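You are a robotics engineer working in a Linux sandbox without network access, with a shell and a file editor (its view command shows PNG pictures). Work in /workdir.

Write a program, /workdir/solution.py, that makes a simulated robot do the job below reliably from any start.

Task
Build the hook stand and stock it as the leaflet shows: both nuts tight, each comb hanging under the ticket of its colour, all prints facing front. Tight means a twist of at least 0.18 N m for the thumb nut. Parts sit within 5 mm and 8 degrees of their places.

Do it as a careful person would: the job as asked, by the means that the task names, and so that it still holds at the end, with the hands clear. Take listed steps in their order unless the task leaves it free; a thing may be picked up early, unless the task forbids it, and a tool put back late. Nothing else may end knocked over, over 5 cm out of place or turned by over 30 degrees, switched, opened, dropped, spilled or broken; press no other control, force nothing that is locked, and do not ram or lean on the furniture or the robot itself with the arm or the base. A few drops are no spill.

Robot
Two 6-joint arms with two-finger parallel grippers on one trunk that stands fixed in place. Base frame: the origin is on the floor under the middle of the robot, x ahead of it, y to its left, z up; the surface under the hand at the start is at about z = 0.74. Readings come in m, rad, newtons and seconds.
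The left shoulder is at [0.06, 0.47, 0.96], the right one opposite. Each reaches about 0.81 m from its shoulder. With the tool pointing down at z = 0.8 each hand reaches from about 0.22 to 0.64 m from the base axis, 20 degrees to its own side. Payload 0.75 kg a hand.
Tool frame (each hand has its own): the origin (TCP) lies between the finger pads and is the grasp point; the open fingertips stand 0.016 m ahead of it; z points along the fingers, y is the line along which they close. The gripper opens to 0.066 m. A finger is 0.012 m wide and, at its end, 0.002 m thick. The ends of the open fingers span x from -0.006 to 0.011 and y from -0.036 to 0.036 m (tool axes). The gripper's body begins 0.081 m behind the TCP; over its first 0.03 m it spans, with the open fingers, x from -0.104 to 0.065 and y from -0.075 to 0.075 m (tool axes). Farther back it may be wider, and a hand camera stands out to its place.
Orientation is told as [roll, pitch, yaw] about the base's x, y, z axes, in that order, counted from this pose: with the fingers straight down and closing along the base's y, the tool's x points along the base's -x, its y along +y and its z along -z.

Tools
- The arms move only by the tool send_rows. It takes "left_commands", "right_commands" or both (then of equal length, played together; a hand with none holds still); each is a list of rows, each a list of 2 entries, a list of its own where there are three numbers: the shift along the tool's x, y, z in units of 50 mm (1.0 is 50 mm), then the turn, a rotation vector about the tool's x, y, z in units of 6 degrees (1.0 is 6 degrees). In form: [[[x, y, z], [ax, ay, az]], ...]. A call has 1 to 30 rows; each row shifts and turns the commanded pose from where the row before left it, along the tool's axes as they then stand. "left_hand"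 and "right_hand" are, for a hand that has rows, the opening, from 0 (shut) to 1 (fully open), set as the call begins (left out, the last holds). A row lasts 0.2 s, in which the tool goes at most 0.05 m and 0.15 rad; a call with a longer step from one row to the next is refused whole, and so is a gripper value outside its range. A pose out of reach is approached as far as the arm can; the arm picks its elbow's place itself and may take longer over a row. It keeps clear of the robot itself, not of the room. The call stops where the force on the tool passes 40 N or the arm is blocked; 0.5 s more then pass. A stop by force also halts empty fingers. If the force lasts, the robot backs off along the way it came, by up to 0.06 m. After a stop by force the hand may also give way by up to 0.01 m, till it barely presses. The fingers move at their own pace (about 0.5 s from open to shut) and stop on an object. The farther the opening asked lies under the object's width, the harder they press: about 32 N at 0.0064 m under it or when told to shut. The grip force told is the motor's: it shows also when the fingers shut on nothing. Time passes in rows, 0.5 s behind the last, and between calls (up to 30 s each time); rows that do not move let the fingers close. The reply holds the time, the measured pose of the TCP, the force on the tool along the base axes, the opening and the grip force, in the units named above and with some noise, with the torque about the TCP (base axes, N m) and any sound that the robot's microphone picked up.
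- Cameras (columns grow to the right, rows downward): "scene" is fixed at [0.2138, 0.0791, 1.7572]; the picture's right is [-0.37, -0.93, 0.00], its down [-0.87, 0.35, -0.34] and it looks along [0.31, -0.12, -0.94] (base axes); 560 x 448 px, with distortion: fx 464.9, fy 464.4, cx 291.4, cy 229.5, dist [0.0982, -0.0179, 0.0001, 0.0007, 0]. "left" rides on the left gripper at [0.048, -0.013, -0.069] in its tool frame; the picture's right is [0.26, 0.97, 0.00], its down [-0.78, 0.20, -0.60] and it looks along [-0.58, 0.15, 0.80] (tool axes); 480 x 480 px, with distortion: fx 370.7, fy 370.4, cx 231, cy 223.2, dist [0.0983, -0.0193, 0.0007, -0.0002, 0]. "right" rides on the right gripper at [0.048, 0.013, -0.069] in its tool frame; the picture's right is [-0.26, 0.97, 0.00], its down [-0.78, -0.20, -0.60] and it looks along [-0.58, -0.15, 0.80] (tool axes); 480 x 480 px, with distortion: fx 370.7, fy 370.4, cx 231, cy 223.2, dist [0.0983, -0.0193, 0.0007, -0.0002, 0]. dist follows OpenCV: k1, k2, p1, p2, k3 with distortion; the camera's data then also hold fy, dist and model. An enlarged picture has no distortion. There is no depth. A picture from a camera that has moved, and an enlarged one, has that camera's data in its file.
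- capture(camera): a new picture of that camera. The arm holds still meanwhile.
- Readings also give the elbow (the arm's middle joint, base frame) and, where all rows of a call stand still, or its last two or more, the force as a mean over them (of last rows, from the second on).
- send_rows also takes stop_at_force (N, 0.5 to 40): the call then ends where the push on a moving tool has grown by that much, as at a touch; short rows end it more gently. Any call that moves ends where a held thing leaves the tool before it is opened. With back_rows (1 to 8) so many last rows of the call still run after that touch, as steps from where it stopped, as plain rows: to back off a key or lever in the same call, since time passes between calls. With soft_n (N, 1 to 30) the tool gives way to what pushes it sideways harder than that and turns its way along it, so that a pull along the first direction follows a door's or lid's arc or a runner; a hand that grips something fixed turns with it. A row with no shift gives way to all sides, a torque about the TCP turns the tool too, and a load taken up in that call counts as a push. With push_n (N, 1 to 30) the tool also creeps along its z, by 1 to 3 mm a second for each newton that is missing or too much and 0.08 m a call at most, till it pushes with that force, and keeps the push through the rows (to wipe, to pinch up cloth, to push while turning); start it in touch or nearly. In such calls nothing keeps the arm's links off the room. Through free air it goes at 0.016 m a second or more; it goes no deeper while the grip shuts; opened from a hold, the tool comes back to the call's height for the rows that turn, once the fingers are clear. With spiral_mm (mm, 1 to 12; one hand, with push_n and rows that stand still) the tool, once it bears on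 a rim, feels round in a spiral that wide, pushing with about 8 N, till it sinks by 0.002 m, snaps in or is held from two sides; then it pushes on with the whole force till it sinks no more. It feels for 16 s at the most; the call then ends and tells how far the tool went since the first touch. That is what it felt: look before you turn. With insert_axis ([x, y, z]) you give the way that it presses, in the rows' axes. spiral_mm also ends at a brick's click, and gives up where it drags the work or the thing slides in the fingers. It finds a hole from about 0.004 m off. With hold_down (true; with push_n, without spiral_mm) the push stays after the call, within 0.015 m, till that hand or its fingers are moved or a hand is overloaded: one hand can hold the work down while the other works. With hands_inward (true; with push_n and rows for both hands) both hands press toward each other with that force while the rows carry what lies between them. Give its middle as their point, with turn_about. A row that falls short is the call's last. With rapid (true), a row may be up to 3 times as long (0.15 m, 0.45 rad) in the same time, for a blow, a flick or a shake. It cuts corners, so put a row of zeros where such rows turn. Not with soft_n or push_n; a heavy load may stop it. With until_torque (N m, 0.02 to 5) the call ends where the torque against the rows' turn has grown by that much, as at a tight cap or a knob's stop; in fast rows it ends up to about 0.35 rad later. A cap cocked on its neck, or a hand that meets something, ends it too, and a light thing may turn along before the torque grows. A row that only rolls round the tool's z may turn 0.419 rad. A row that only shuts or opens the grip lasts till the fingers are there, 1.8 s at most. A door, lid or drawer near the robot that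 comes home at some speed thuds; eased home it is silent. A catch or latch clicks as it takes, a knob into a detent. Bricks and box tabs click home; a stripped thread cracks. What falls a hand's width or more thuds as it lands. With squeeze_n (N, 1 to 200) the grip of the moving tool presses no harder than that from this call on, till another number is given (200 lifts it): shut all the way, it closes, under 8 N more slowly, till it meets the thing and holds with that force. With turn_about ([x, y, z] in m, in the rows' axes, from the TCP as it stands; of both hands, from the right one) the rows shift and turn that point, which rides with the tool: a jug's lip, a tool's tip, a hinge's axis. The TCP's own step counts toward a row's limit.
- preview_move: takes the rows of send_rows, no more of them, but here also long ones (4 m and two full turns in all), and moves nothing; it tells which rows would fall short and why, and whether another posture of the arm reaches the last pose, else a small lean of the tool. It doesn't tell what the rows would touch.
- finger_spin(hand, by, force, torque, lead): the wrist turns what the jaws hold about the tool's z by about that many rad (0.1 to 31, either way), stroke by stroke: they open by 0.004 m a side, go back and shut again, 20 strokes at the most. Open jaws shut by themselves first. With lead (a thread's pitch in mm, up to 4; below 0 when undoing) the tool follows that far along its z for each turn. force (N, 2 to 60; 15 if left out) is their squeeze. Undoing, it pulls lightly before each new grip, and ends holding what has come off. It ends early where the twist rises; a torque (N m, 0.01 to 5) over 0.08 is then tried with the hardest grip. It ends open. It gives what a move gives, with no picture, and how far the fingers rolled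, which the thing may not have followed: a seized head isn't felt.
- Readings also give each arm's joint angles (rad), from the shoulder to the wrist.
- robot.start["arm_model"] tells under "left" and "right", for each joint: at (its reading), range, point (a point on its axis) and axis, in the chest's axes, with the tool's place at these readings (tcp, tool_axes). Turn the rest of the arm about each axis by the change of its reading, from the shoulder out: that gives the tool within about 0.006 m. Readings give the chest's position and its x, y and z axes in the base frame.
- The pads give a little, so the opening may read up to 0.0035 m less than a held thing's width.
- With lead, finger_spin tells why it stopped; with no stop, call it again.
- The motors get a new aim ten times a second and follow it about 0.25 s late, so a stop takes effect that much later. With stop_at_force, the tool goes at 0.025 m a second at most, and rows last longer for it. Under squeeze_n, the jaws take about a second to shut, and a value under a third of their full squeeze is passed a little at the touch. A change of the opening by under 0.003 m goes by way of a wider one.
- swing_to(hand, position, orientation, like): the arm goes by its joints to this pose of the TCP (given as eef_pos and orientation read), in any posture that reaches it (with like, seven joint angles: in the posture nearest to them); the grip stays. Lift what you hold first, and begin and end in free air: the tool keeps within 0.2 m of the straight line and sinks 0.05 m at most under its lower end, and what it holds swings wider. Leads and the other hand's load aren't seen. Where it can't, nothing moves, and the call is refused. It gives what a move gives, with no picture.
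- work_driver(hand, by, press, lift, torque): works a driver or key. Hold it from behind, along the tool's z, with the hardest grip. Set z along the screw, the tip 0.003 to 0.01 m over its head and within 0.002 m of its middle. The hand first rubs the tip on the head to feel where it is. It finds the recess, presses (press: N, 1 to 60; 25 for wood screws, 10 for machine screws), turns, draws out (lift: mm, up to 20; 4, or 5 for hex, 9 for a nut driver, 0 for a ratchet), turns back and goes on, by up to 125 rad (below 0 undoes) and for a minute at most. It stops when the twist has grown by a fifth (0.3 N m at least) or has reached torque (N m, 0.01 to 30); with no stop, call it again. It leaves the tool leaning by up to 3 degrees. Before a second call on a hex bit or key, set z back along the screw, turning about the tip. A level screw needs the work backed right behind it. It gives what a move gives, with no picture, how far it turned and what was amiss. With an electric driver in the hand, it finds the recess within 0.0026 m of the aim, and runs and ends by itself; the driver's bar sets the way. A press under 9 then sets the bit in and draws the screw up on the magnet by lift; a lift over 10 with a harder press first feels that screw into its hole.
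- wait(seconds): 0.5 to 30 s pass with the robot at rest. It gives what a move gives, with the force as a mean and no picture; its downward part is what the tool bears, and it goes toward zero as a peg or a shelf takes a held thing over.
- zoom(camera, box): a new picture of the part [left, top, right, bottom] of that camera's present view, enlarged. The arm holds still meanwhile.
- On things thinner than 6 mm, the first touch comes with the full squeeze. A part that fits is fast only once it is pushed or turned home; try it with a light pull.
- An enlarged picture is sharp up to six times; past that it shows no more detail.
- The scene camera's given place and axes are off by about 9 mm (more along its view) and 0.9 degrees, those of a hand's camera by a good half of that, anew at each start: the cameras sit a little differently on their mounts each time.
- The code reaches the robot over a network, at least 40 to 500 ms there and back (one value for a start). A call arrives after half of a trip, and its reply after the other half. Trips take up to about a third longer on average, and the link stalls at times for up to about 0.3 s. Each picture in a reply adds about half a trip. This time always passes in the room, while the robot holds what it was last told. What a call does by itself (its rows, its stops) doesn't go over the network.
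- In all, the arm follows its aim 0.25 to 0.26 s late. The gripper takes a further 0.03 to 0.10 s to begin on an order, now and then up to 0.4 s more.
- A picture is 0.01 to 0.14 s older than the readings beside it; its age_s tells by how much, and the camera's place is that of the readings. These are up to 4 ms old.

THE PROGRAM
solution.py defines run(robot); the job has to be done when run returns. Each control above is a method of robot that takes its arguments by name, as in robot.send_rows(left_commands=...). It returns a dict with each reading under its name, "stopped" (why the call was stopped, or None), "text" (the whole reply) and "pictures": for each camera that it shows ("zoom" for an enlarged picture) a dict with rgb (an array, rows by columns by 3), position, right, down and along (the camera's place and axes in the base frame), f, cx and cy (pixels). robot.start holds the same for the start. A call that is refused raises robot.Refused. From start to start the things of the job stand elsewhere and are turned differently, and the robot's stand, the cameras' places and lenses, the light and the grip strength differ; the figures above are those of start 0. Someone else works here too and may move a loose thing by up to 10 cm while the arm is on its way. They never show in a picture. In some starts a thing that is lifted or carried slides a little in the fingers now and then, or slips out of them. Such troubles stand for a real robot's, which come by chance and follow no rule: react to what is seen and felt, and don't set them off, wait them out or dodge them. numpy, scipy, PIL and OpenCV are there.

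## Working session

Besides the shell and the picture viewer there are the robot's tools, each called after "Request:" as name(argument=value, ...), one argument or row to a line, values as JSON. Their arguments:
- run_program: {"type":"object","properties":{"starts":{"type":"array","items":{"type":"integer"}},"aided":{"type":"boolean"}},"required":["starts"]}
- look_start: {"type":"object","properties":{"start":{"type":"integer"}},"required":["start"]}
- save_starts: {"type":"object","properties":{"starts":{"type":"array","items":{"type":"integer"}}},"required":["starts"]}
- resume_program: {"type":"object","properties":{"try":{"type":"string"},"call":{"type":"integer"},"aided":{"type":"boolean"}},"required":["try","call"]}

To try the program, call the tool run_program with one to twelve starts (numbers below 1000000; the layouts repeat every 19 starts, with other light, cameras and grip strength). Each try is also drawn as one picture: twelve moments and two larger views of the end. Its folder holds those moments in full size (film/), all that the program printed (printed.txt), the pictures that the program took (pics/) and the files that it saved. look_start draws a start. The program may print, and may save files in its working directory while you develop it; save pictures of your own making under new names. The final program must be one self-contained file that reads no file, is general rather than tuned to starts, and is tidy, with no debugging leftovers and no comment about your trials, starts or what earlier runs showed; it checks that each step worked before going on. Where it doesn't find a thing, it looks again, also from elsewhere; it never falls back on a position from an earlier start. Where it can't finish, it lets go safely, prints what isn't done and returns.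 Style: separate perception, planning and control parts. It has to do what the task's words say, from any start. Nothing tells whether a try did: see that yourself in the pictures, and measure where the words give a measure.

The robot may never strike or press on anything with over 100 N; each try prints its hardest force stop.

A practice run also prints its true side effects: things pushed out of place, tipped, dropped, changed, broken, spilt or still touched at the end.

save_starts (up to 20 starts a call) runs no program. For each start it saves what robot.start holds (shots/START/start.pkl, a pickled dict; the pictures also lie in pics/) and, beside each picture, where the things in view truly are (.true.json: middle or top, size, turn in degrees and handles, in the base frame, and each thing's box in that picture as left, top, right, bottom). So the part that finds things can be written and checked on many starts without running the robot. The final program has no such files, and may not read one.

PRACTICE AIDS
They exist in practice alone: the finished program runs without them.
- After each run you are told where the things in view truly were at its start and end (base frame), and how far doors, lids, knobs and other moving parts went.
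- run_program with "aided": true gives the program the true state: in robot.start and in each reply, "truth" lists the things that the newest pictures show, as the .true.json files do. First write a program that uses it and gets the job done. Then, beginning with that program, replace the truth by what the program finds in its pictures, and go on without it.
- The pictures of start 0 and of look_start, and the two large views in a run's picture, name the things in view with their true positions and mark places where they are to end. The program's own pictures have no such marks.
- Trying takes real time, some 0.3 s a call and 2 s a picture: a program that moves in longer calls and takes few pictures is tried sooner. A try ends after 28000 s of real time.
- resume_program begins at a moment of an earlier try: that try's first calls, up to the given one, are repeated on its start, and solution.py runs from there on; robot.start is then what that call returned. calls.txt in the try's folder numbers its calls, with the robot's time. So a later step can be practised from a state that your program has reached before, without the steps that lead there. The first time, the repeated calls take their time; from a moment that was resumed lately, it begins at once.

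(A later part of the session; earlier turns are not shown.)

```bash
cd /workdir && cat src/a_geometry.py src/b_parts.py
```

```text
"""Builds the hook stand and stocks it, with two arms and three cameras.

The kit's shapes are known; where they are is measured by fitting their edges to pictures. One hand carries a
part while the other hand's camera watches it go in. The parts of this file: geometry, the kit, perception,
planning, control, and the job.
"""
import copy
import heapq
import itertools
from collections import namedtuple

import cv2
import numpy as np
from scipy.spatial import ConvexHull

MM = 0.001
DEG = np.pi / 180
UP = np.array([0.0, 0.0, 1.0])


class Trouble(Exception):
    """A step did not work; the message tells how."""


# ======================================================================================
# Geometry: poses are 4 x 4 matrices, twists are (shift, rotation vector)
# ======================================================================================

def rot(vector):
    return cv2.Rodrigues(np.asarray(vector, float))[0]


def about_y(angle):
    cosine, sine = np.cos(angle), np.sin(angle)
    return np.array([[cosine, 0, sine], [0, 1, 0], [-sine, 0, cosine]])


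def about_z(angle):
    cosine, sine = np.cos(angle), np.sin(angle)
    return np.array([[cosine, -sine, 0], [sine, cosine, 0], [0, 0, 1]])


def rotvec(matrix):
    """Rotation vector of a rotation matrix, exact also for very small turns."""
    skew = np.array([matrix[2, 1] - matrix[1, 2], matrix[0, 2] - matrix[2, 0], matrix[1, 0] - matrix[0, 1]]) / 2
    sine, cosine = np.linalg.norm(skew), (np.trace(matrix) - 1) / 2
    if cosine < -0.99:
        return cv2.Rodrigues(np.ascontiguousarray(matrix))[0].ravel()
    return skew * (np.arctan2(sine, cosine) / sine if sine > 1e-9 else 1.0)


def pose(position=(0, 0, 0), rotation=None):
    result = np.eye(4)
    result[:3, 3] = position
    if rotation is not None:
        result[:3, :3] = rotation
    return result


def at(x=0.0, y=0.0, z=0.0, yaw=0.0):
    """Pose from millimetres and degrees."""
    return pose(np.array([x, y, z]) * MM, about_z(yaw * DEG))


def inv(T):
    return pose(-T[:3, :3].T @ T[:3, 3], T[:3, :3].T)


def trued(T):
    """A pose freed of the rounding errors that pile up in its axes."""
    left, _, right = np.linalg.svd(T[:3, :3])
    return pose(T[:3, 3], left @ right)


def apply(T, points):
    return np.asarray(points) @ T[:3, :3].T + T[:3, 3]


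def shifted(T, shift):
    return pose(T[:3, 3] + shift, T[:3, :3])


def twisted(T, twist):
    """T shifted, and turned about its own origin, along the axes of its parent."""
    return pose(T[:3, 3] + twist[:3], rot(twist[3:]) @ T[:3, :3])


def twist_between(start, end):
    return np.concatenate([end[:3, 3] - start[:3, 3], rotvec(end[:3, :3] @ start[:3, :3].T)])


def gap_between(start, end):
    """Distance and angle between two poses."""
    twist = twist_between(start, end)
    return np.linalg.norm(twist[:3]), np.linalg.norm(twist[3:])


def yaw_of(T):
    return np.arctan2(T[1, 0] - T[0, 1], T[0, 0] + T[1, 1])


def tilt_of(T):
    return np.arccos(np.clip(T[2, 2], -1, 1))


def wrap(angle):
    return (angle + np.pi) % (2 * np.pi) - np.pi


def unit(vector):
    vector = np.asarray(vector, float)
    return vector / np.maximum(np.linalg.norm(vector, axis=-1, keepdims=True), 1e-12)


def cross(a, b):
    return a[..., [1, 2, 0]] * b[..., [2, 0, 1]] - a[..., [2, 0, 1]] * b[..., [1, 2, 0]]


class Solid:
    """A convex piece of a thing, from its corners in millimetres; edges blunter than smooth show only as outline."""

    def __init__(self, corners, colour, smooth=0.0, edges=True, hollow=None):
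        self.corners = np.asarray(corners, float) * MM
        self.colour, self.smooth, self.has_edges, self.hollow = colour, smooth, edges, hollow

    def faces_and_edges(self):
        hull = ConvexHull(self.corners)
        planes, face_of = [], []
        for equation in hull.equations:
            same = [i for i, plane in enumerate(planes) if np.abs(plane - equation).max() < 1e-6]
            face_of.append(same[0] if same else len(planes))
            if not same:
                planes.append(equation)
        edges = []
        for i, (triangle, neighbours) in enumerate(zip(hull.simplices, hull.neighbors)):
            for k, j in enumerate(neighbours):
                if j > i and face_of[i] != face_of[j]:
                    edges.append((triangle[(k + 1) % 3], triangle[(k + 2) % 3], face_of[i], face_of[j]))
        return np.array(planes), edges


class Shape:
    """A rigid thing made of convex solids, with the edges that a camera can see on it."""
    FACES = 14

    def __init__(self, solids, rings=()):
        self.solids = solids
        self.corners = np.vstack([solid.corners for solid in solids] + [ring[0] * MM for ring in rings])
        self.planes = np.tile([0.0, 0.0, 0.0, -1.0], (len(solids), self.FACES, 1))
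        self.colours = np.zeros((len(solids), self.FACES, 3))
        self.hulls = np.zeros((len(solids), 8, 3))
        self.hull_normals = np.tile(np.eye(3), (len(solids), 3, 1))
        ends, normals, outline, paint = [], [], [], []
        first = 0
        for i, solid in enumerate(solids):
            planes, edges = solid.faces_and_edges()
            self.planes[i, :len(planes)] = planes
            self.colours[i] = solid.colour
            if len(solid.corners) == 8 and len(planes) == 6:
                self.hulls[i], self.hull_normals[i, 3:] = solid.corners, planes[:, :3]
            else:
                self.hulls[i] = list(itertools.product(*zip(solid.corners.min(0), solid.corners.max(0))))
            if solid.hollow is not None:
                self.colours[i, :len(planes)][planes[:, :3] @ solid.hollow > 0.99] *= 0.55
            for a, b, f, g in edges if solid.has_edges else ():
                ends.append((first + a, first + b))
                normals.append((planes[f, :3], planes[g, :3]))
                outline.append(planes[f, :3] @ planes[g, :3] > np.cos(solid.smooth))
                paint.append(np.zeros(3))
            first += len(solid.corners)
        for corners, normal, inner_colour in rings:
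            for k in range(len(corners)):
                ends.append((first + k, first + (k + 1) % len(corners)))
                normals.append((normal, normal))
                outline.append(False)
                paint.append(inner_colour)
            first += len(corners)
        self.ends = np.array(ends, int).reshape(-1, 2)
        self.normals = np.array(normals, float).reshape(-1, 2, 3)
        self.outline_only = np.array(outline, bool)
        self.paint = np.array(paint, float).reshape(-1, 3)
        self.low, self.high = self.corners.min(0), self.corners.max(0)
        self.middle = (self.low + self.high) / 2
        self.radius = np.linalg.norm(self.high - self.low) / 2
        self.bounds = np.array(list(itertools.product(*zip(self.low, self.high))))
        self.colour = solids[0].colour
        volumes = np.array([ConvexHull(solid.corners).volume for solid in solids])
        self.balance = volumes @ [solid.corners.mean(0) for solid in solids] / volumes.sum()

    def resting_poses(self):
        """The ways in which it can lie on a level surface, with its balance point over the origin."""
        hull, poses = ConvexHull(self.corners), []
        for plane in hull.equations:
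            if any(T[2, :3] @ plane[:3] < -0.99 for T in poses):
                continue
            axis = np.cross(plane[:3], -UP + [1e-9, 0, 0])
            rotation = rot(unit(axis) * np.arccos(np.clip(-plane[2], -1, 1)))
            corners = (self.corners - self.balance) @ rotation.T
            feet = cv2.convexHull(np.float32(corners[corners[:, 2] < corners[:, 2].min() + 0.2 * MM, :2] / MM))
            if cv2.pointPolygonTest(feet, (0, 0), True) > -0.09 * corners[:, 2].min() / MM:
                poses.append(pose(-rotation @ self.balance - UP * corners[:, 2].min(), rotation))
        return poses


def box(x, y, z, colour, **options):
    return Solid(list(itertools.product(x, y, z)), colour, **options)


def span(half, middle=0.0):
    return middle - half, middle + half


def prism(section, axis, extent, colour, **options):
    """A convex section, given in the two other coordinates, drawn out along an axis."""
    return Solid([np.insert(np.array(point, float), axis, end) for point in section for end in extent],
                 colour, **options)


def circle(radius, middle=(0.0, 0.0, 0.0), count=12):
    angles = (np.arange(count) + 0.5) * 2 * np.pi / count
    return np.column_stack([np.cos(angles), np.sin(angles), 0 * angles]) * radius * (1 + 1.6 / count ** 2) + middle


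def rod(start, end, radius, colour, **options):
    axis = unit(np.subtract(end, start))
    across = unit(np.cross(axis, [0.0, 1.0, 0.0]))
    ring = circle(radius) @ np.array([across, np.cross(axis, across), axis])
    return Solid(np.vstack([ring + start, ring + end]), colour, smooth=50 * DEG, **options)


def pocket(middle, half, wall, z, lead, colour, ends=True):
    """Four mitred walls round a rectangular hole whose mouth is chamfered by lead (width, depth)."""
    section = [(0, z[0]), (wall, z[0]), (wall, z[1]), (lead[0], z[1]), (0, z[1] - lead[1])]
    walls = []
    for axis, side in itertools.product((0, 1) if ends else (0,), (-1, 1)):
        corners = []
        for (out, height), end in itertools.product(section, (-1, 1)):
            corner = [0.0, 0.0, height]
            corner[axis] = middle[axis] + side * (half[axis] + out)
            corner[1 - axis] = middle[1 - axis] + end * (half[1 - axis] + out * ends)
            corners.append(corner)
        walls.append(Solid(corners, colour, hollow=-side * np.eye(3)[axis]))
    return walls


class Frame:
    """A place in a tree of poses; with a shape it is a thing that can be seen and hit."""

    def __init__(self, name, local, parent=None, shape=None):
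        self.name, self.local, self.parent, self.shape = name, local, parent, shape

    @property
    def world(self):
        return self.local if self.parent is None else self.parent.world @ self.local

    @world.setter
    def world(self, T):
        self.local = trued(T if self.parent is None else inv(self.parent.world) @ T)

    def chain(self):
        return [self] + (self.parent.chain() if self.parent else [])

    def attach(self, parent):
        T = self.world
        self.parent = parent
        self.world = T


# ======================================================================================
# The kit and the grippers, in millimetres. A part's x points to the stand's back, z up.
# ======================================================================================

TABLE_HEIGHT = 0.74
ROOM_GREY = np.array([150.0, 148.0, 138.0])
BLUE, STEEL, WHITE, CHROME = (62, 108, 160), (200, 203, 200), (195, 198, 194), (155, 155, 150)
HOLDER, MAT, WOOD, BOARD = (78, 80, 80), (100, 106, 108), (205, 190, 150), (250, 228, 180)
YELLOW, RED, BLACK, PAPER = (235, 205, 40), (160, 40, 36), (46, 46, 43), (235, 232, 220)
COLOURS = {"green": (25, 125, 65), "pink": (215, 105, 150), "orange": (225, 120, 45), "purple": (115, 65, 170)}
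PALETTE = (BLUE, YELLOW, RED, *COLOURS.values())

PLATE_TOP, SOCKET_TOP, GROOVE_TOP, SLOT_TOP = 14.0, 44.0, 31.6, 23.9
POST_X, POST_Y, SLOT_X = 42.8, 150.0, -61.2
POST_LENGTH, STUD_TOP, BAR_HEIGHT, NUT_HEIGHT, PITCH = 135.0, 166.0, 20.0, 16.3, 1.0
SEATS = dict(zip(COLOURS, (102.0, 34.0, -34.0, -102.0)))
RIBS = (-120, -84, -52, -16, 16, 52, 84, 120)
HOOK_FLOOR, HOOK_TOP, HOOK_LEG = 2.0, 13.1, 26.9
WIRE_Z, WIRE_BEND, WIRE_TIP = -18.8, -70.0, (-83.5, 0.0, -14.3)
CARD_HEIGHT, HOLE_LOW, HOLE_TOP = 110.0, 81.0, 92.0
COMB_X = -47.3
SIGN_LEAN = 14 * DEG  # keeps the gripper's body off the combs while the sign goes in
MAT_TOP, RAIL_X, RAIL_TOP = 6.0, -0.3, 46.1

# Places in the kit's frame, which lies on the table between the two mats.
TABLE_FRONT, TABLE_END, MAT_X, MATS_Y = -165, -500, (-110, 214.2), ((200.3, 405), (-414.7, -210.4))
UPRIGHT_HOLDERS = ((185, 245), (185, 305))
TICKET_HOLDERS = ((-5, 240), (75, 240), (-5, 310), (75, 310))
COMB_HOLDERS = ((179.8, -335), (99.8, -255), (179.8, -255), (99.8, -335))
HOOK_HOLDERS = (-233, -285, -337, -389)
PANEL_HOLDER, SIGN_HOLDER = (50, 380), (-85, 275)


def base_shape():
    plate = Solid([(x * (72.5 - cut), y * (170 - cut), z) for x in (-1, 1) for y in (-1, 1)
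                   for cut, z in ((0.6, 2.5), (0, 3.1), (0, PLATE_TOP - 1.2), (1.2, PLATE_TOP))], BLUE)
    solids = [plate, box(span(58), span(155), (0, 2.5), BLACK, edges=False)]
    for y in (POST_Y, -POST_Y):
        solids += pocket((POST_X, y), (10.45, 10.45), 3.8, (PLATE_TOP, SOCKET_TOP), (1.3, 2.4), BLUE)
    solids += pocket((POST_X, 0), (2.05, 135.7), 3.8, (PLATE_TOP, GROOVE_TOP), (1.2, 2.4), BLUE, ends=False)
    return Shape(solids + pocket((SLOT_X, 0), (2.4, 60.5), 3.9, (PLATE_TOP, SLOT_TOP), (1.4, 2.2), BLUE))


def bar_shape():
    ribs = [prism([(y - 1.5, 20), (y + 1.5, 20), (y + 1.5, 21.2), (y + 0.4, 23), (y - 0.4, 23), (y - 1.5, 21.2)],
                  0, span(9), STEEL) for y in RIBS]
    holes = [(circle(4.4, (0, y, BAR_HEIGHT))[::-1], UP, (30, 45, 60)) for y in (POST_Y, -POST_Y)]
    return Shape([box(span(9.9), span(164), (0, BAR_HEIGHT), BLUE)] + ribs, holes)


def nut_shape():
    angles = (np.arange(8) + 0.5) * np.pi / 4
    grip = prism(np.column_stack([np.cos(angles), np.sin(angles)]) * 14.1, 2, (4.3, NUT_HEIGHT), RED, smooth=np.pi)
    return Shape([grip, rod((0, 0, 0), (0, 0, 4.3), 9, RED)],
                 [(circle(3.2, (0, 0, NUT_HEIGHT), 8)[::-1], UP, (50, 25, 22))])


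def hook_shape():
    legs = [prism([(side * 13.4, 0), (side * 10.4, 0), (side * 10.4, 3 - drop), (side * 12.4, -drop),
                   (side * 13.4, -drop)], 1, span(14), WHITE) for side, drop in ((-1, HOOK_LEG), (1, 12))]
    bend = WIRE_BEND, 0, WIRE_Z
    wire = [rod((-13.4, 0, WIRE_Z), bend, 1.9, CHROME), rod(bend, WIRE_TIP, 1.9, CHROME)]
    return Shape([box(span(13.4), span(14), (0, HOOK_FLOOR), WHITE)] + legs + wire
                 + pocket((0, 0), (1.9, 10.4), 3.4, (HOOK_FLOOR, HOOK_TOP), (1.25, 2.15), WHITE))


def comb_shape(colour):
    card, knee = span(1.15), HOLE_TOP - 3
    solids = [box(card, span(26), (0, HOLE_LOW), colour), box(card, span(26), (HOLE_TOP, CARD_HEIGHT), colour),
              box((-5, -1.15), span(15), (12, 71), colour, edges=False)]
    for side in (-1, 1):
        solids.append(box(card, (side * 5.5, side * 26), (HOLE_LOW, knee), colour))
        solids.append(prism([(side * 26, knee), (side * 5.5, knee), (side * 2.5, HOLE_TOP), (side * 26, HOLE_TOP)],
                            0, card, colour))
    return Shape(solids)


def ticket_shape(colour):
    return Shape([box(span(1.4), span(23), (13.7, 41), colour), box(span(1.4), span(10), (0, 13.7), colour)])


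def holder(middle, half, wall, top):
    return pocket(middle, half, wall, (MAT_TOP, top), (0.01, 0.01), HOLDER)


def left_mat_shape():
    solids = [box(MAT_X, MATS_Y[0], (0, MAT_TOP), MAT)]
    for middle in UPRIGHT_HOLDERS:
        solids += holder(middle, (11.2, 11.2), 2.8, 26)
< truncated lines 358-364 >
...ids = [box(MAT_X, MATS_Y[1], (0, MAT_TOP), MAT),
              box(span(9.5, RAIL_X), (-406.6, -215.3), (MAT_TOP, RAIL_TOP - 0.6), HOLDER)]
    for middle in COMB_HOLDERS:
        solids += holder(middle, (1.8, 27.2), 2.7, 21.2)
    return Shape(solids)


def finger_shape(side):
    """One finger in the tool's axes, with its tip's inner face at y = 0."""
    blade = Solid([(x, side * y, 16) for x in (-1.3, 8.7) for y in (-0.1, 1.3)]
                  + [(x, side * y, -28) for x in (-17.2, 17.4) for y in (4.4, 21.1)], BLACK)
    neck = Solid([(x, side * y, -28) for x in (-17.2, 17.4) for y in (4.4, 21.1)]
                 + [(x, side * y, -40) for x in (-22.5, 27) for y in (5.5, 26)], BLACK, edges=False)
    return Shape([blade, neck, box((-26, 27), (side * 5.5, side * 26), (-70, -40), BLACK, edges=False)])


def hand_shape(side):
    plain = {"colour": BLACK, "edges": False}
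    return Shape([box((-21, 20), span(76), (-102, -68), **plain), box((-30, 30), span(42), (-102, -68), **plain),
                  box((-36, 22), span(22), (-135, -80), **plain), box((-108, -36), span(23), (-138, -86), **plain),
                  box(span(33), span(33), (-215, -135), **plain), box((41, 66), span(13, -side * 16), (-94, -69), **plain)])


SHAPES = {
    "base": base_shape(), "bar": bar_shape(), "nut": nut_shape(), "hook": hook_shape(),
    "upright": Shape([box(span(9.95), span(9.95), (0, POST_LENGTH), STEEL),
                      rod((0, 0, POST_LENGTH), (0, 0, STUD_TOP - 1), 2.9, STEEL)]),
    "panel": Shape([box(span(1.5), span(131), (0, 132), BOARD)]),
    "sign": Shape([box(span(2), span(60), (0, 35.8), YELLOW)]),
    **{f"{name} comb": comb_shape(colour) for name, colour in COLOURS.items()},
    **{f"{name} ticket": ticket_shape(colour) for name, colour in COLOURS.items()},
    "left mat": left_mat_shape(), "right mat": right_mat_shape(),
    "left hand": hand_shape(1), "right hand": hand_shape(-1),
    "first finger": finger_shape(1), "second finger": finger_shape(-1),
    "upper arm": Shape([box((-85, 30), span(35), (-30, 335), BLACK, edges=False)]),
    "forearm": Shape([box(span(30), span(38), (-30, 330), BLACK, edges=False)]),
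    "table": Shape([box((TABLE_FRONT, 470), (TABLE_END, 1200), (-30, 0), WOOD, edges=False)]),
    "keep out": Shape([prism([(250, 0), (480, 0), (480, 290), (415, 290)], 1, (-360, 340), PAPER),
                       box((470, 520), span(900), (0, 900), PAPER), box((-200, 470), (535, 900), (0, 110), PAPER),
                       box((-200, 470), (-900, -560), (0, 110), PAPER)]),
    "platform": Shape([box((-300, 180), span(600), (600, 835), BLACK)]),
}

X, Y = np.eye(3)[:2]
PINCH = np.array([3.2, 0.0, 11.0]) * MM

# Where the fingertips can pinch a part: the point, the line along which they close, the width there, and a cost.
Site = namedtuple("Site", "point axis width cost")
# What the job needs to know of a kind of part: its sites, the points that go in first, how many turns about z
# leave it as it is, and how much it minds being held off its balance.
Kind = namedtuple("Kind", "sites tips turns weight")
KINDS = {
    "base": Kind([Site((POST_X, y, 22), X, 11.7, 0.0) for y in (-115, -60, 0, 60, 115)]
                 + [Site((POST_X, y, 24.5), about_y(lean * DEG) @ X, 15, 1.5) for y in (-115, -60, 60, 115)
                    for lean in (-20, 20)]
                 + [Site((SLOT_X, y, 21), X, 12.6, 0.2) for y in (-45, 0, 45)]
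                 + [Site((POST_X, y, z), axis, 28.5, cost) for y in (POST_Y, -POST_Y)
                    for z, axis, cost in ((32, X, 0.0), (40.5, Y, 0.8))],
                 [(0, 170, 0), (0, -170, 0)], 1, 0.0),
    "upright": Kind([Site((0, 0, z), axis, 20, cost) for z, cost in ((122, 0.0), (100, 0.1)) for axis in (X, Y)],
                    [(0, 0, 0)], 4, 1.0),
    "panel": Kind([Site((0, y, 118), X, 3, 0.0) for y in (-50, -25, 0, 25, 50)], [(0, 131, 0), (0, -131, 0)], 1, 1.0),
    "bar": Kind([Site((0, y, 12), X, 19.8, 0.0) for y in (-34, 0, 34)], [(0, POST_Y, 0), (0, -POST_Y, 0)], 2, 1.5),
    "nut": Kind([Site((0, 0, 11.5), X, 27.5, 0.0)], [(0, 0, 0)], 8, 0.0),
    "hook": Kind([Site((0, 0, -2), X, 26.8, 0.0), Site((0, 0, 9.5), Y, 27.6, 0.1)]
                 + [Site((0, y, -4), X, 26.8, 0.2) for y in (8, -8)], [(0, 14, -12), (0, -14, -12)], 1, 0.1),
    "comb": Kind([Site((0, y, 101), X, 2.3, 0.0) for y in (-15, 15)] + [Site((0, 0, 101), Y, 52, 0.6)],
                 [(0, 0, 86.5)], 1, 0.1),
    "ticket": Kind([Site((0, 0, 31), X, 2.8, 0.0), Site((0, 0, 32), Y, 46, 0.5)], [(0, 10, 0), (0, -10, 0)], 1, 0.0),
    "sign": Kind([Site((0, y, 30), X, 4, 0.0) for y in (-4, 4)], [(0, 60, 0), (0, -60, 0)], 1, 0.2),
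}
FLAT = ("panel", "comb", "ticket", "sign")


class Part(Frame):
    """A part of the kit. Its place is None while it is held or lost; it is seated once it was seen to sit well."""
    seated = tight = False

    def __init__(self, name):
        super().__init__(name, np.eye(4), None, SHAPES[name])
        self.colour, _, self.kind = name.rpartition(" ")
        self.tips = np.array(KINDS[self.kind].tips) * MM
        self.turns = [at(yaw=360 * k / KINDS[self.kind].turns) for k in range(KINDS[self.kind].turns)]
        self.place = None
        self.lies = []
        for T in sorted(self.shape.resting_poses(), key=tilt_of):
            if all((T @ turn)[2, :3] @ known[2, :3] < 0.99 for known in self.lies for turn in self.turns):
                self.lies.append(T)


class Missing(Trouble):
    def __init__(self, part):
        super().__init__(f"the {part.name} is not where it should be")
        self.part = part


class Moved(Trouble):
    """A part was found a little way off, so the move has to be planned anew."""


class Place:
    """Where a part can sit. Its way leads from the seat into free air, in the parent's axes.

    The part is caught as long as it is less than depth along that way; play is its room there, against a slot's.
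    Where the hand cannot bring a part all the way, rest is the place that it slips into when it is let go.
    """
    rest = None

    def __init__(self, parent, seat, depth=0.0, way=None, colour="", play=1.0, rest=None):
        self.parent, self.seat, self.depth, self.colour, self.play = parent, seat, depth * MM, colour, play
        self.rest = rest
        self.way = np.array([(0, 0, 0), *(way or [(0, 0, depth + 20)])]) * MM
        self.marks = np.append(0, np.cumsum(np.linalg.norm(np.diff(self.way, axis=0), axis=1)))
        self.length = self.marks[-1]

    def offset(self, distance):
        """The shift from the seat at this distance along the way, in the base's axes."""
        shift = np.array([np.interp(distance, self.marks, axis) for axis in self.way.T])
        return self.parent.world[:3, :3] @ (shift + min(distance, 0) * unit(self.way[1]))

    def pose(self, distance=0.0):
        return shifted(self.parent.world @ self.seat, self.offset(distance))

    def turned(self, seat):
        """The same place for a part that sits in it like this."""
        place = copy.copy(self)
        place.seat = seat
        return place

    def progress(self, part):
        """How far along the way the part's tips are."""
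        tip, distances = part.tips.mean(0), np.arange(-0.01, self.length, 0.25 * MM)
        shift = self.parent.world[:3, :3].T @ (apply(part.world, tip) - apply(self.pose(), tip))
        way = np.column_stack([np.interp(distances, self.marks, axis) for axis in self.way.T])
        way += np.minimum(distances, 0)[:, None] * unit(self.way[1])
        return distances[np.linalg.norm(way - shift, axis=1).argmin()]

    def misfit(self, part):
        """Distance and angle between a part and the seat, in the best of its equal turns."""
        seats = [self.pose() @ turn for turn in part.turns]
        turn, seat = min(((gap_between(seat, part.world)[1], seat) for seat in seats), key=lambda entry: entry[0])
        points = np.vstack([part.tips, part.shape.middle])
        return np.linalg.norm(apply(seat, points) - apply(part.world, points), axis=1).max(), turn

    def holds(self, part, slack=1.0):
        """Whether a part sits here as it should."""
        shift, turn = self.misfit(part)
        rise = abs(part.world[2, 3] - self.pose()[2, 3])
        fast = part.tight if part.kind == "nut" else turn < 5.5 * DEG * slack
        return bool(fast and shift < 4.2 * MM * slack and rise < 2.5 * MM * slack)


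class World:
    """The table with the kit on it, as far as it is known."""
    NAMES = ["base", "upright", "upright", "panel", "bar", "nut", "nut", "hook", "hook", "hook", "hook",
             *(f"{colour} {kind}" for kind in ("comb", "ticket") for colour in COLOURS), "sign"]
    STEPS = ["base", "upright", "panel", "bar", "nut", "hook", "comb", "ticket", "sign"]

    def __init__(self):
        self.table = Frame("table", pose(UP * TABLE_HEIGHT), None, SHAPES["table"])
        self.mats = [Frame(name, np.eye(4), self.table, SHAPES[name]) for name in ("left mat", "right mat")]
        self.bounds = [Frame("keep out", np.eye(4), self.table, SHAPES["keep out"]),
                       Frame("platform", np.eye(4), None, SHAPES["platform"])]
        self.parts = [Part(name) for name in self.NAMES]
        self.base = self.parts[0]

    def of_kind(self, kind):
        return [part for part in self.parts if part.kind == kind]

    def known(self):
        return [part for part in self.parts if all(link.parent for link in part.chain() if link in self.parts)]

    def things(self):
        """All that has a known place and can be seen."""
        return [self.table] + self.mats + self.known()

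    def load(self, carrier):
        return [part for part in self.parts if part.parent is carrier]

    def ground(self, point):
        """The height of the table, mat or base plate under a point."""
        x, y, _ = apply(inv(self.table.world), point) / MM
        height = MAT_TOP * any(MAT_X[0] < x < MAT_X[1] and low < y < high for low, high in MATS_Y)
        if self.base.parent and (np.abs(apply(inv(self.base.world), point)) < self.base.shape.high)[:2].all():
            height = PLATE_TOP
        return TABLE_HEIGHT + height * MM

    def put(self, part, place, T=None):
        part.parent, part.place, part.seated = place.parent, place, False
        part.world = place.pose() if T is None else T

    def spot(self, T):
        """The place of a part that lies loose in this pose."""
        return Place(self.table, inv(self.table.world) @ T)

    def lay(self, part, T):
        self.put(part, self.spot(T))

    @staticmethod
    def settle(part):
        """A part that is seen within a hair of its seat's height rests on that seat."""
        if part.place and part.place.depth:
            rise = part.local[2, 3] - part.place.seat[2, 3]
            part.local = shifted(part.local, -UP * rise * (abs(rise) < 2 * MM))

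    def lose(self, part):
        """Notes that a part's place is unknown; only the base keeps its load."""
        for other in self.load(part) if part is not self.base else ():
            self.lose(other)
        part.parent = part.place = None
        part.seated = part.tight = False

    def holders(self, kind):
        """The places in which parts of this kind come."""
        seats, depth = {
            "upright": ([at(*spot, MAT_TOP) for spot in UPRIGHT_HOLDERS], 20),
            "panel": ([at(*PANEL_HOLDER, MAT_TOP, 90)], 26),
            "hook": ([at(RAIL_X, y, RAIL_TOP) for y in HOOK_HOLDERS], 27),
            "comb": ([at(*spot, MAT_TOP) @ pose(rotation=about_y(-1.5 * DEG)) for spot in COMB_HOLDERS], 15.2),
            "ticket": ([at(*spot, MAT_TOP) for spot in TICKET_HOLDERS], 10.1),
            "sign": ([at(*SIGN_HOLDER, MAT_TOP)], 9.8),
        }.get(kind, ([], 0))
        return [Place(self.table, seat, depth) for seat in seats]

    def targets(self, kind):
        """The places of this kind on the stand, from left to right; None where what carries them is missing."""
        base = self.base
        if kind == "sign":
            slot = Place(base, at(SLOT_X, 0, PLATE_TOP), SLOT_TOP - PLATE_TOP)
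            leaning = at(SLOT_X + 0.2, 0, PLATE_TOP + 4) @ pose(rotation=about_y(-SIGN_LEAN))
            return [Place(base, leaning, 6.4, [(0, 0, 12), (-12, 0, 34)], rest=slot)]
        if kind in ("upright", "panel", "bar"):
            return {
                "upright": [Place(base, at(POST_X, y, PLATE_TOP), SOCKET_TOP - PLATE_TOP) for y in (POST_Y, -POST_Y)],
                "panel": [Place(base, at(POST_X, 0, PLATE_TOP), GROOVE_TOP - PLATE_TOP, [(0, 0, 38), (-36, 0, 42)])],
                "bar": [Place(base, at(POST_X, 0, PLATE_TOP + POST_LENGTH), STUD_TOP - POST_LENGTH)],
            }[kind]
        carrier = {"nut": "upright", "hook": "bar", "comb": "hook", "ticket": "hook"}[kind]
        carriers = [place and self.sitting(place, carrier) for place in self.targets(carrier)]
        if kind == "nut":
            seat, depth = at(0, 0, POST_LENGTH + BAR_HEIGHT), STUD_TOP - POST_LENGTH - BAR_HEIGHT
            return [upright and Place(upright, seat, depth) for upright in carriers]
        if kind == "hook":
            way = [(0, 0, 16), (-2, 0, 24), (-2, 0, 45)]
            return [carriers[0] and Place(carriers[0], at(0, y, BAR_HEIGHT), 12, way) for y in SEATS.values()]
        if kind == "ticket":
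            return [hook and Place(hook, at(0, 0, HOOK_FLOOR), HOOK_TOP - HOOK_FLOOR, colour=colour)
                    for hook, colour in zip(carriers, COLOURS)]
        seat, tip, rise = at(COMB_X, 0, WIRE_Z + 1.9 - HOLE_TOP), WIRE_TIP[0] - COMB_X, WIRE_TIP[2] - WIRE_Z
        way = [(0, 0, 3.4), (WIRE_BEND - COMB_X, 0, 3.4), (tip, 0, 3.4 + rise), (tip - 22, 0, 3.4 + rise)]
        return [hook and Place(hook, seat, 6.5 - tip, way, colour, 2.2) for hook, colour in zip(carriers, COLOURS)]

    def finished(self, base_pose):
        """A world like this one in which the stand is complete."""
        world = World()
        world.table.local = self.table.local
        world.lay(world.base, base_pose)
        for kind in self.STEPS[1:]:
            for part, place in zip(world.of_kind(kind), world.targets(kind)):
                world.put(part, place)
        return world

    def sitting(self, place, kind):
        """The part of this kind that was put into a place, if any."""
        for part in self.of_kind(kind):
            if part.place and part.place.depth and part.parent is place.parent:
                if gap_between(part.place.seat, place.seat)[0] < 10 * MM:
                    return part
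        return None

    def home(self, place, kind):
        """The part that fills a place as it should, if any."""
        part = self.sitting(place, kind)
        return part if part and part.seated and part.colour == place.colour else None

    def vacancies(self, kind):
        """The holders and places on the stand in which no part of this kind sits."""
        return [place for place in self.holders(kind) + self.targets(kind) if place and not self.sitting(place, kind)]
```

```bash
cd /workdir && cat src/c_vision.py
```

```text
# ======================================================================================
# Perception: fitting the shapes' edges to pictures
# ======================================================================================

def camera_pose(picture):
    return trued(pose(picture["position"], np.column_stack([picture["right"], picture["down"], picture["along"]])))


class View:
    """One picture, with the frame of the camera that took it (x right, y down, z along)."""

    def __init__(self, picture, camera):
        self.camera = camera
        self.image = cv2.GaussianBlur(picture["rgb"].astype(np.float32), (0, 0), 0.8)
        self.focal = np.array([picture["f"], picture.get("fy", picture["f"])])
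        self.centre = np.array([picture["cx"], picture["cy"]])
        self.radial = np.asarray(picture.get("dist", np.zeros(5)))[:2]
        self.size = np.array(self.image.shape[1::-1])
        self.field = self.flats(np.array([[6.0, 6.0], self.size - 7.0]))

    def stretch(self, flat):
        r2 = np.minimum((flat ** 2).sum(-1, keepdims=True), 3.0)
        return 1 + self.radial[0] * r2 + self.radial[1] * r2 ** 2

    def pixels(self, flat):
        return flat * self.stretch(flat) * self.focal + self.centre

    def flats(self, pixels):
        flat = bent = (np.asarray(pixels, float) - self.centre) / self.focal
        for _ in range(4):
            flat = bent / self.stretch(flat)
        return flat

    def project(self, points):
        seen = apply(inv(self.camera.world), points)
        return self.pixels(seen[..., :2] / np.maximum(seen[..., 2:], 1e-3))

    def on_level(self, pixels, height):
        """Where the rays through these pixels meet a level plane."""
        T, flat = self.camera.world, self.flats(pixels)
        rays = flat @ T[:3, :2].T + T[:3, 2]
        return T[:3, 3] + rays * (height - T[2, 3]) / rays[..., 2:]

    def inside(self, pixels, margin=0.0):
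        return ((pixels >= margin) & (pixels <= self.size - 1 - margin)).all(-1)

    def shows(self, points, margin=0.0):
        return (apply(inv(self.camera.world), points)[..., 2] > 0.02) & self.inside(self.project(points), margin)

    def sample(self, pixels):
        grid = np.ascontiguousarray(pixels, np.float32)
        return cv2.remap(self.image, grid, None, cv2.INTER_LINEAR, borderMode=cv2.BORDER_REPLICATE)


class Caster:
    """Tells, for rays of one camera, how far they get and which colour they should meet."""

    def __init__(self, camera_pose, things):
        to_camera = inv(camera_pose)
        planes, colours, hulls = [], [], []
        for thing in things:
            T, shape = to_camera @ thing.world, thing.shape
            normals = shape.planes[..., :3] @ T[:3, :3].T
            planes.append(np.concatenate([normals, (shape.planes[..., 3] - normals @ T[:3, 3])[..., None]], -1))
            colours.append(shape.colours)
            hulls.append(apply(T, shape.hulls))
        self.planes = np.concatenate(planes).astype(np.float32)
        rise = self.planes[..., :3] @ to_camera[:3, 2]
        self.colours = np.concatenate(colours) * (0.58 + 0.42 * np.clip(rise, -0.4, 1))[..., None]
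        hulls = np.concatenate(hulls)
        flat = hulls[..., :2] / np.maximum(hulls[..., 2:], 1e-4)
        self.low, self.high = flat.min(1), flat.max(1)
        self.low[(hulls[..., 2] < 1e-3).any(1)], self.high[(hulls[..., 2] < 1e-3).any(1)] = -9, 9
        self.low[(hulls[..., 2] < 1e-3).all(1)] = 99

    def cast(self, flat):
        depth, colour = np.full(len(flat), 9.0), np.tile(ROOM_GREY, (len(flat), 1))
        if not len(flat):
            return depth, colour
        near = np.nonzero((self.low < flat.max(0)).all(1) & (self.high > flat.min(0)).all(1))[0]
        low, high, x, y = self.low[near], self.high[near], flat[:, :1], flat[:, 1:]
        ray, solid = np.nonzero((x > low[:, 0]) & (x < high[:, 0]) & (y > low[:, 1]) & (y < high[:, 1]))
        solid = near[solid]
        planes, aim = self.planes[solid], flat[ray].astype(np.float32)
        slope = planes[..., 0] * aim[:, :1] + planes[..., 1] * aim[:, 1:] + planes[..., 2]
        slope[slope == 0] = 1e-9
        reach = -planes[..., 3] / slope
        entries = np.where(slope < 0, reach, -np.inf)
        face, entry = entries.argmax(1), entries.max(1)
        hit = np.nonzero((entry < np.where(slope > 0, reach, np.inf).min(1)) & (entry > 2 * MM))[0]
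        hit = hit[np.argsort(-entry[hit])]
        depth[ray[hit]], colour[ray[hit]] = entry[hit], self.colours[solid[hit], face[hit]]
        return depth, colour


class Edges:
    """Points along the edges of one thing that should show in one view, and what the picture has near them."""
    CANDIDATES = 4

    def __init__(self, view, thing, caster, spacing, limit):
        self.view, self.thing = view, thing
        shape, T = thing.shape, inv(view.camera.world) @ thing.world
        edge, fraction = self.spread(view, shape, T, spacing)
        start, end = shape.corners[shape.ends[edge, 0]], shape.corners[shape.ends[edge, 1]]
        points = start + (end - start) * fraction[:, None]
        seen = apply(T, points)
        ahead = seen + unit(end - start) @ T[:3, :3].T * 1e-4
        flat = seen[:, :2] / seen[:, 2:]
        along = unit(view.pixels(ahead[:, :2] / ahead[:, 2:]) - view.pixels(flat))
        across = along[:, ::-1] * [1, -1]
        step = across * 1.3 / view.focal
        depth, colour = caster.cast(np.vstack([flat - step, flat + step, flat - step / 20, flat + step / 20]))
        depth, colour = depth.reshape(4, -1), colour.reshape(4, -1, 3)
        painted = shape.paint[edge].any(1)
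        colour[0, painted] = shape.paint[edge[painted]]
        contrast = (colour[1] - colour[0]) / (colour[1] + colour[0] + 30).mean(1, keepdims=True)
        strength = np.linalg.norm(contrast, axis=1)
        sharp = painted | (np.abs(colour[3] - colour[2]).max(1) > 3)
        clear = (depth[2:].max(0) > seen[:, 2] - 0.4 * MM) & (depth[:2].min(0) > seen[:, 2] - 8 * MM)
        keep = np.nonzero(clear & sharp & (strength > 0.07))[0]
        if len(keep) > limit:
            keep = keep[np.linspace(0, len(keep) - 1, limit).astype(int)]
        self.edge, self.fraction, self.points = edge[keep], fraction[keep], points[keep]
        self.pixels, self.across, self.along = view.pixels(flat[keep]), across[keep], along[keep]
        self.contrast, self.strength = unit(contrast[keep]), strength[keep]
        self.scale = view.focal[0] / seen[keep, 2]
        repeats = np.minimum(np.bincount(self.edge, minlength=1)[self.edge], 12)
        self.variance = 0.5 ** 2 + repeats * (0.07 * MM * self.scale) ** 2
        self.reach = self.response = self.offsets = self.weights = None

    @staticmethod
    def spread(view, shape, T, spacing):
        """Even steps in the picture along the edges that face the camera."""
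        ends = apply(T, shape.corners)[shape.ends]
        facing = np.einsum("efk,ek->ef", shape.normals @ T[:3, :3].T, ends[:, 0]) < 0
        edge = np.nonzero(np.where(shape.outline_only, facing[:, 0] != facing[:, 1], facing.any(1)))[0]
        start, run = ends[edge, 0], ends[edge, 1] - ends[edge, 0]
        (left, top), (right, bottom) = view.field
        walls = np.array([[1, 0, -left], [-1, 0, right], [0, 1, -top], [0, -1, bottom], [0, 0, 1]])
        offset, slope = start @ walls.T - [0, 0, 0, 0, 0.02], run @ walls.T + 1e-12
        first = np.maximum(np.where(slope > 0, -offset / slope, 0).max(1), 0)
        last = np.minimum(np.where(slope < 0, -offset / slope, 1).min(1), 1)
        shown = last > first
        edge, start, run, first, last = edge[shown], start[shown], run[shown], first[shown], last[shown]
        a, b = start + run * first[:, None], start + run * last[:, None]
        length = np.linalg.norm(a[:, :2] / a[:, 2:] - b[:, :2] / b[:, 2:], axis=1) * view.focal[0]
        count = np.where(length > 2.5, np.maximum(length // spacing, 1), 0).astype(int)
        which = np.repeat(np.arange(len(edge)), count)
        share = (np.arange(len(which)) - np.repeat(np.cumsum(count) - count, count) + 0.5) / count[which]
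        share = share * a[which, 2] / (share * a[which, 2] + (1 - share) * b[which, 2])
        return edge[which], first[which] + share * (last - first)[which]

    def __len__(self):
        return len(self.points)

    def scan(self, reach):
        """How much the picture looks like the expected edge, at each pixel across it (0 to 1)."""
        self.reach = reach = int(np.ceil(reach)) + 1
        steps = np.arange(-reach - 1, reach + 2.0)
        line = self.pixels[:, None] + steps[:, None] * self.across[:, None]
        profile = sum(self.view.sample(line + k * self.along[:, None]) for k in (-1.5, 0, 1.5)) / 3
        change = profile[:, 2:] - profile[:, :-2]
        match = np.einsum("nsk,nk->ns", change, self.contrast)
        agreement = np.maximum(match, 0) / (np.linalg.norm(change, axis=2) + 1e-3)
        rise = np.maximum(match, 0) * self.view.inside(line[:, 1:-1], 1)
        level = (profile[:, 2:] + profile[:, :-2]).mean(2) + 30
        relative = rise * agreement / level / np.minimum(0.05 + 0.25 * self.strength, 0.16)[:, None]
        self.response = relative ** 2 / (relative ** 2 + 0.6)
        before, middle, after = rise[:, :-2], rise[:, 1:-1], rise[:, 2:]
        peaks = np.where((middle > before) & (middle >= after), self.response[:, 1:-1], 0)
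        best = np.argsort(-peaks, axis=1)[:, :self.CANDIDATES]
        before, middle, after = (np.take_along_axis(side, best, 1) for side in (before, middle, after))
        self.weights = np.take_along_axis(peaks, best, 1)
        self.offsets = best + 1 - reach + np.clip((after - before) / (4 * middle - 2 * (before + after) + 1e-6), -1, 1)

    def moved(self):
        """How far across its edge each point lies now from where the picture was scanned."""
        return ((self.view.project(apply(self.thing.world, self.points)) - self.pixels) * self.across).sum(1)

    def gradient(self, frame, pivot):
        """Pixels across the edges for each unit of a twist of this frame, in the axes of its pivot."""
        sign = (frame in self.thing.chain()) - (frame in self.view.camera.chain())
        if not sign:
            return None
        T, points = self.view.camera.world, apply(self.thing.world, self.points)
        seen = (points - T[:3, 3]) @ T[:3, :3]
        flat = seen[:, :2] / seen[:, 2:]
        pull = np.column_stack([self.across, -(self.across * flat).sum(1)]) @ T[:3, :3].T
        pull *= sign * self.view.focal[0] * self.view.stretch(flat) / seen[:, 2:]
        axes = frame.world @ pivot
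        return np.hstack([pull @ axes[:3, :3], cross(points - axes[:3, 3], pull) @ axes[:3, :3]])

    def matches(self, moved, tolerance):
        """For each point: the pixels to its likeliest edge in the picture, and the trust in that."""
        errors = self.offsets - moved[:, None]
        trust = self.weights / (1 + (errors / np.reshape(tolerance, (-1, 1))) ** 2) ** 2
        best = trust.argmax(1)[:, None]
        return np.take_along_axis(errors, best, 1)[:, 0], np.take_along_axis(trust, best, 1)[:, 0]


Doubt = namedtuple("Doubt", "sizes pivot")


def doubt(shift_mm, turn_deg, pivot=np.eye(4)):
    """Standard deviations of a frame's place, along and about the axes of a pivot that is fixed in it."""
    return Doubt(np.concatenate([np.broadcast_to(shift_mm, 3) * MM, np.broadcast_to(turn_deg, 3) * DEG]), pivot)


class Fit:
    """Moves the free frames, each within its doubt, till the edges of the things lie on those in the views.

    Edges whose place in a view hangs on one of the pending frames are left out.
    """

    def __init__(self, views, subjects, scenery, free, pending=(), limit=250):
        self.views, self.subjects, self.scenery, self.limit = views, subjects, scenery, limit
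        self.frames, self.pending = list(free), set(pending)
        self.doubts = np.concatenate([unsure.sizes for unsure in free.values()])
        self.pivots = [unsure.pivot for unsure in free.values()]
        self.priors = self.state()
        self.edges, self.normal, self.seen = [], np.eye(len(self.doubts)), {}

    def state(self):
        return [frame.local.copy() for frame in self.frames]

    def restore(self, state):
        for frame, local in zip(self.frames, state):
            frame.local = local.copy()

    def sample(self):
        self.edges = []
        for view in self.views:
            things = [thing for thing in self.subjects if self.matters(view, thing)]
            if things:
                caster = Caster(view.camera.world, [thing for thing in self.scenery if self.in_sight(view, thing)])
                self.edges += [Edges(view, thing, caster, 6, self.limit) for thing in things]
        self.edges = [edges for edges in self.edges if len(edges) >= 3]
        return bool(self.edges)

    def matters(self, view, thing):
        between = set(thing.chain()) ^ set(view.camera.chain())
        return not between & self.pending and not between.isdisjoint(self.frames) and self.in_sight(view, thing)

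    @staticmethod
    def in_sight(view, thing):
        corners = apply(inv(view.camera.world) @ thing.world, thing.shape.bounds)
        low, high = view.field
        flat, depth = corners[:, :2], corners[:, 2:]
        return (depth > 0).any() and (flat > low * depth).any(0).all() and (flat < high * depth).any(0).all()

    def jacobian(self, edges):
        """Pixels across the edges for each standard deviation of each free frame."""
        result = np.zeros((len(edges), len(self.doubts)))
        for i, (frame, pivot) in enumerate(zip(self.frames, self.pivots)):
            gradient = edges.gradient(frame, pivot)
            if gradient is not None:
                result[:, 6 * i:6 * i + 6] = gradient
        return result * self.doubts

    def step(self, change):
        for frame, pivot, twist in zip(self.frames, self.pivots, (change * self.doubts).reshape(-1, 6)):
            frame.local = trued(frame.local @ pivot @ pose(twist[:3], rot(twist[3:])) @ inv(pivot))

    def drift(self):
        moves = [inv(prior @ pivot) @ frame.local @ pivot
                 for prior, frame, pivot in zip(self.priors, self.frames, self.pivots)]
        return np.concatenate([twist_between(np.eye(4), move) for move in moves]) / self.doubts

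    def search(self, keep):
        """The best few changes from a coarse search, two principal directions at a time."""
        jacobian = np.vstack([self.jacobian(edges) for edges in self.edges])
        power, axes = np.linalg.eigh(jacobian.T @ jacobian / len(jacobian))
        sizes, axes = np.sqrt(np.maximum(power[::-1], 1e-12)), axes[:, ::-1]
        reach = int(min(3.0 * np.percentile(np.linalg.norm(jacobian, axis=1), 85) + 4, 200))
        for edges in self.edges:
            edges.scan(reach)
        thin = slice(None, None, 1 + len(jacobian) // 350)
        response = np.vstack([edges.response for edges in self.edges])[thin].astype(np.float32)
        effect = (jacobian @ axes)[thin].astype(np.float32)
        rows = np.arange(len(response)) * (response.shape[1] + 2)
        beam = np.zeros((1, len(sizes)))
        for first in range(0, 6, 2):
            if sizes[first] < 1.0:
                break
            slack = max(1.2, 0.6 * np.linalg.norm(sizes[first + 2:]), sizes[first] / 12)
            table = cv2.dilate(response, np.ones((1, 2 * int(slack) + 1), np.uint8))
            table = cv2.GaussianBlur(table, (0, 1), slack / 2)
            table = np.pad(table - 0.6 * table.mean(1, keepdims=True), ((0, 0), (1, 1)))
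            counts = [int(min(3 * sizes[k] / slack, 30)) for k in (first, first + 1)]
            grid = np.array(list(itertools.product(*(np.linspace(-3, 3, 2 * n + 1) * (n > 0) for n in counts))))
            trials = np.repeat(beam, len(grid), 0)
            trials[:, first:first + 2] = np.tile(grid, (len(beam), 1))
            columns = trials[:, :first + 2].astype(np.float32) @ effect[:, :first + 2].T + reach + 2.5
            scores = table.ravel()[rows + np.clip(columns, 0, table.shape[1] - 1).astype(np.int32)].mean(1)
            scores -= 0.004 * (trials ** 2).sum(1)
            beam = []
            while len(beam) < keep + 2 and scores.max() > -9:
                beam.append(trials[scores.argmax()])
                scores[np.linalg.norm((trials - beam[-1]) * sizes, axis=1) < 2 * slack] = -99
            beam = np.array(beam)
        return beam[:keep] @ axes.T

    def refine(self, tolerances):
        """Gauss-Newton steps with ever stricter matches; gives the share of edge points that were found."""
        if not self.sample():
            return 0.0
        for edges in self.edges:
            edges.scan(2 * tolerances[0] + 2)
        jacobians = [self.jacobian(edges) for edges in self.edges]
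        for tolerance in tolerances:
            self.normal, pull = np.eye(len(self.doubts)), -self.drift()
            for edges, jacobian in zip(self.edges, jacobians):
                errors, trust = edges.matches(edges.moved(), np.hypot(tolerance, 0.2 * MM * edges.scale))
                weighted = jacobian.T * trust / (edges.variance + (tolerance / 3) ** 2)
                self.normal += weighted @ jacobian
                pull += weighted @ errors
            self.step(np.linalg.solve(self.normal, pull))
        return self.support()

    def solve(self, tries=3):
        if not self.sample():
            return self
        start, results = self.state(), []
        for change in self.search(tries) if tries else [0.0]:
            self.restore(start)
            self.step(change)
            support = self.refine((5, 4, 3, 2, 1.5))
            results.append((support - 0.003 * (self.drift() ** 2).sum(), self.state()))
            if support > 0.75:
                break
        self.restore(max(results, key=lambda result: result[0])[1])
        self.refine((2.5, 1.5, 1.2, 1.0))
        return self

    def chosen(self, thing, view):
        return [edges for edges in self.edges if thing in (None, edges.thing) and view in (None, edges.view)]

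    def support(self, thing=None, view=None):
        """Share of the edge points (of one thing, in one view) that lie on a fitting edge in the pictures."""
        trust = [edges.matches(edges.moved(), np.hypot(2.5, 0.5 * MM * edges.scale))[1]
                 for edges in self.chosen(thing, view)]
        return float(np.minimum(np.concatenate(trust) * 1.4, 1).mean()) if trust else 0.0

    def count(self, thing=None, view=None):
        return sum(map(len, self.chosen(thing, view)))

    def foresee(self):
        """What these views would tell if their edges showed as they should."""
        self.sample()
        information = np.zeros_like(self.normal)
        for edges in self.edges:
            jacobian = self.jacobian(edges)
            information += (jacobian.T * np.minimum(edges.strength, 0.6) / (edges.variance + 1)) @ jacobian
        return information

    def spread(self, thing, other, point):
        """Standard deviations of the place of a point of one thing against another (base axes)."""
        effect = np.zeros((6, len(self.doubts)))
        for i, (frame, pivot) in enumerate(zip(self.frames, self.pivots)):
            T = frame.world @ pivot
            block = np.kron(np.eye(2), T[:3, :3])
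            block[:3, 3:] = cross(T[:3, :3].T, apply(thing.world, point) - T[:3, 3]).T
            effect[:, 6 * i:6 * i + 6] = block * ((frame in thing.chain()) - (frame in other.chain()))
        effect *= self.doubts
        return np.sqrt(np.diag(effect @ np.linalg.solve(self.normal, effect.T)))


def fit_in_turn(views, subjects, scenery, free, order):
    """Finds some of the free frames one after the other, and then fits them all together."""
    together = Fit(views, subjects, scenery, free)
    for i, frame in enumerate(order):
        Fit(views, subjects, scenery, {frame: free[frame]}, order[i + 1:]).solve()
    together.refine((3, 2, 1.5, 1.2, 1.0))
    return together


# ======================================================================================
# Perception: finding a thing by its colour and outline
# ======================================================================================

def tones(rgb):
    """Colours as a complex number whose angle is the hue and whose size is the depth of the colour."""
    red, green, blue = np.moveaxis(np.log(np.asarray(rgb, np.float32) + 12), -1, 0)
    return (red - green) / 2 ** 0.5 + 1j * (red + green - 2 * blue) / 6 ** 0.5


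def colour_gain(view, scenery):
    """What the picture's channels must be multiplied by to show the known things in their own colours."""
    grid = np.stack(np.meshgrid(*(np.linspace(3, size - 4, 30) for size in view.size)), -1)
    _, expected = Caster(view.camera.world, scenery).cast(view.flats(grid.reshape(-1, 2)))
    known = (expected.mean(1) > 70) & (expected != ROOM_GREY).any(1)
    seen = view.sample(grid).reshape(-1, 3)[known] + 1
    return np.median(expected[known] / seen, 0) if known.sum() > 20 else np.ones(3)


def likeness(rgb, colour):
    """From -1 to 1: whether each pixel has this colour rather than another of the kit or the table."""
    seen, own, light = tones(rgb), tones(colour), np.mean(rgb, -1)
    if abs(own) < 0.1:
        return np.clip(np.minimum((0.13 - np.abs(seen)) / 0.04, (light - 140) / 20), -1, 1)
    rival = np.min([np.abs(np.angle(seen / tones(paint))) for paint in PALETTE if paint != colour], 0)
    least = min(0.5 if abs(np.angle(own / tones(WOOD))) < 0.9 else 0.17, 0.6 * abs(own))
    tests = (rival - np.abs(np.angle(seen / own))) / 0.1, (np.abs(seen) - least) / 0.05, (light - 25) / 10
    return np.clip(np.min(tests, 0), -1, 1)


def silhouette(view, placed, corner=(0, 0), size=None, scale=1.0):
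    """A mask of where these (shape, pose) pairs lie in a window of the view."""
    mask = np.zeros(tuple(view.size if size is None else size)[::-1], np.uint8)
    to_camera = inv(view.camera.world)
    for shape, T in placed:
        hulls = apply(to_camera @ T, shape.hulls)
        for hull in hulls[(hulls[..., 2] > 0.02).all(1)]:
            outline = (view.pixels(hull[:, :2] / hull[:, 2:]) * scale - corner).clip(-4000, 4000)
            cv2.fillConvexPoly(mask, cv2.convexHull(np.int32(outline * 16)), 1, shift=4)
    return mask


def template(view, shape, T, corner, half, scale):
    """Where a shape should show its colour in a window of the view; white shows only on the faces that are lit."""
    mask = np.float32(silhouette(view, [(shape, T)], corner, (2 * half, 2 * half), scale))
    if abs(tones(shape.colour)) < 0.1:
        flat = view.flats((np.column_stack([columns, rows]) + corner) / scale)
        depth, colour = Caster(view.camera.world, [Frame("", T, None, shape)]).cast(flat)
        mask[rows, columns] = (depth < 8) & (colour.mean(1) > 0.8 * np.mean(shape.colour))
    return mask


def blobs(view, evidence, shape):
    """The pixels in the middle of the largest patches of evidence that could be this shape."""
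    _, _, boxes, middles = cv2.connectedComponentsWithStats(np.uint8(cv2.blur(evidence, (3, 3)) > 0.3))
    depths = apply(inv(view.camera.world), view.on_level(middles, TABLE_HEIGHT + 10 * MM))[:, 2]
    shares = boxes[:, 2:4].max(1) * depths / view.focal[0] / shape.radius
    return [middles[k] for k in 1 + np.argsort(-boxes[1:, 4])[:4] if shares[k] > 0.25]


def sightings(view, evidence, shape, lies, ground, count=4):
    """The likeliest poses of a shape that lies on the ground in one of these ways, with their scores."""
    found = []
    for blob in blobs(view, evidence, shape):
        spot = view.on_level(blob, TABLE_HEIGHT + 10 * MM)
        pixels = shape.radius * view.focal[0] / apply(inv(view.camera.world), spot)[2]
        scale = min(1.0, 50 / pixels)
        half, middle = int(pixels * scale * 1.5) + 6, np.round(blob * scale).astype(int)
        small = cv2.resize(evidence, None, fx=scale, fy=scale, interpolation=cv2.INTER_AREA)
        window = np.pad(small, 2 * half + 2)[middle[1] + 2:, middle[0] + 2:][:4 * half, :4 * half] + 0.15
        for lie, yaw in itertools.product(lies, range(0, 360, 4 if shape.radius > 0.1 else 12)):
            T = pose((*spot[:2], ground(spot)), about_z(yaw * DEG)) @ lie
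            mask = template(view, shape, T, middle - half, half, scale)
            _, score, _, best = cv2.minMaxLoc(cv2.matchTemplate(window, mask, cv2.TM_CCORR))
            there = view.on_level(blob + (np.array(best) - half) / scale, spot[2])
            if score > 0.15 * mask.sum() > 0:
                found.append((score ** 2 / mask.sum() / scale ** 2, shifted(T, there - spot)))
    chosen = []
    for _, T in sorted(found, key=lambda entry: -entry[0]):
        gaps = [gap_between(T, other) for other in chosen]
        if len(chosen) < count and all(shift > 0.02 or turn > 0.3 for shift, turn in gaps):
            chosen.append(T)
    return chosen
```

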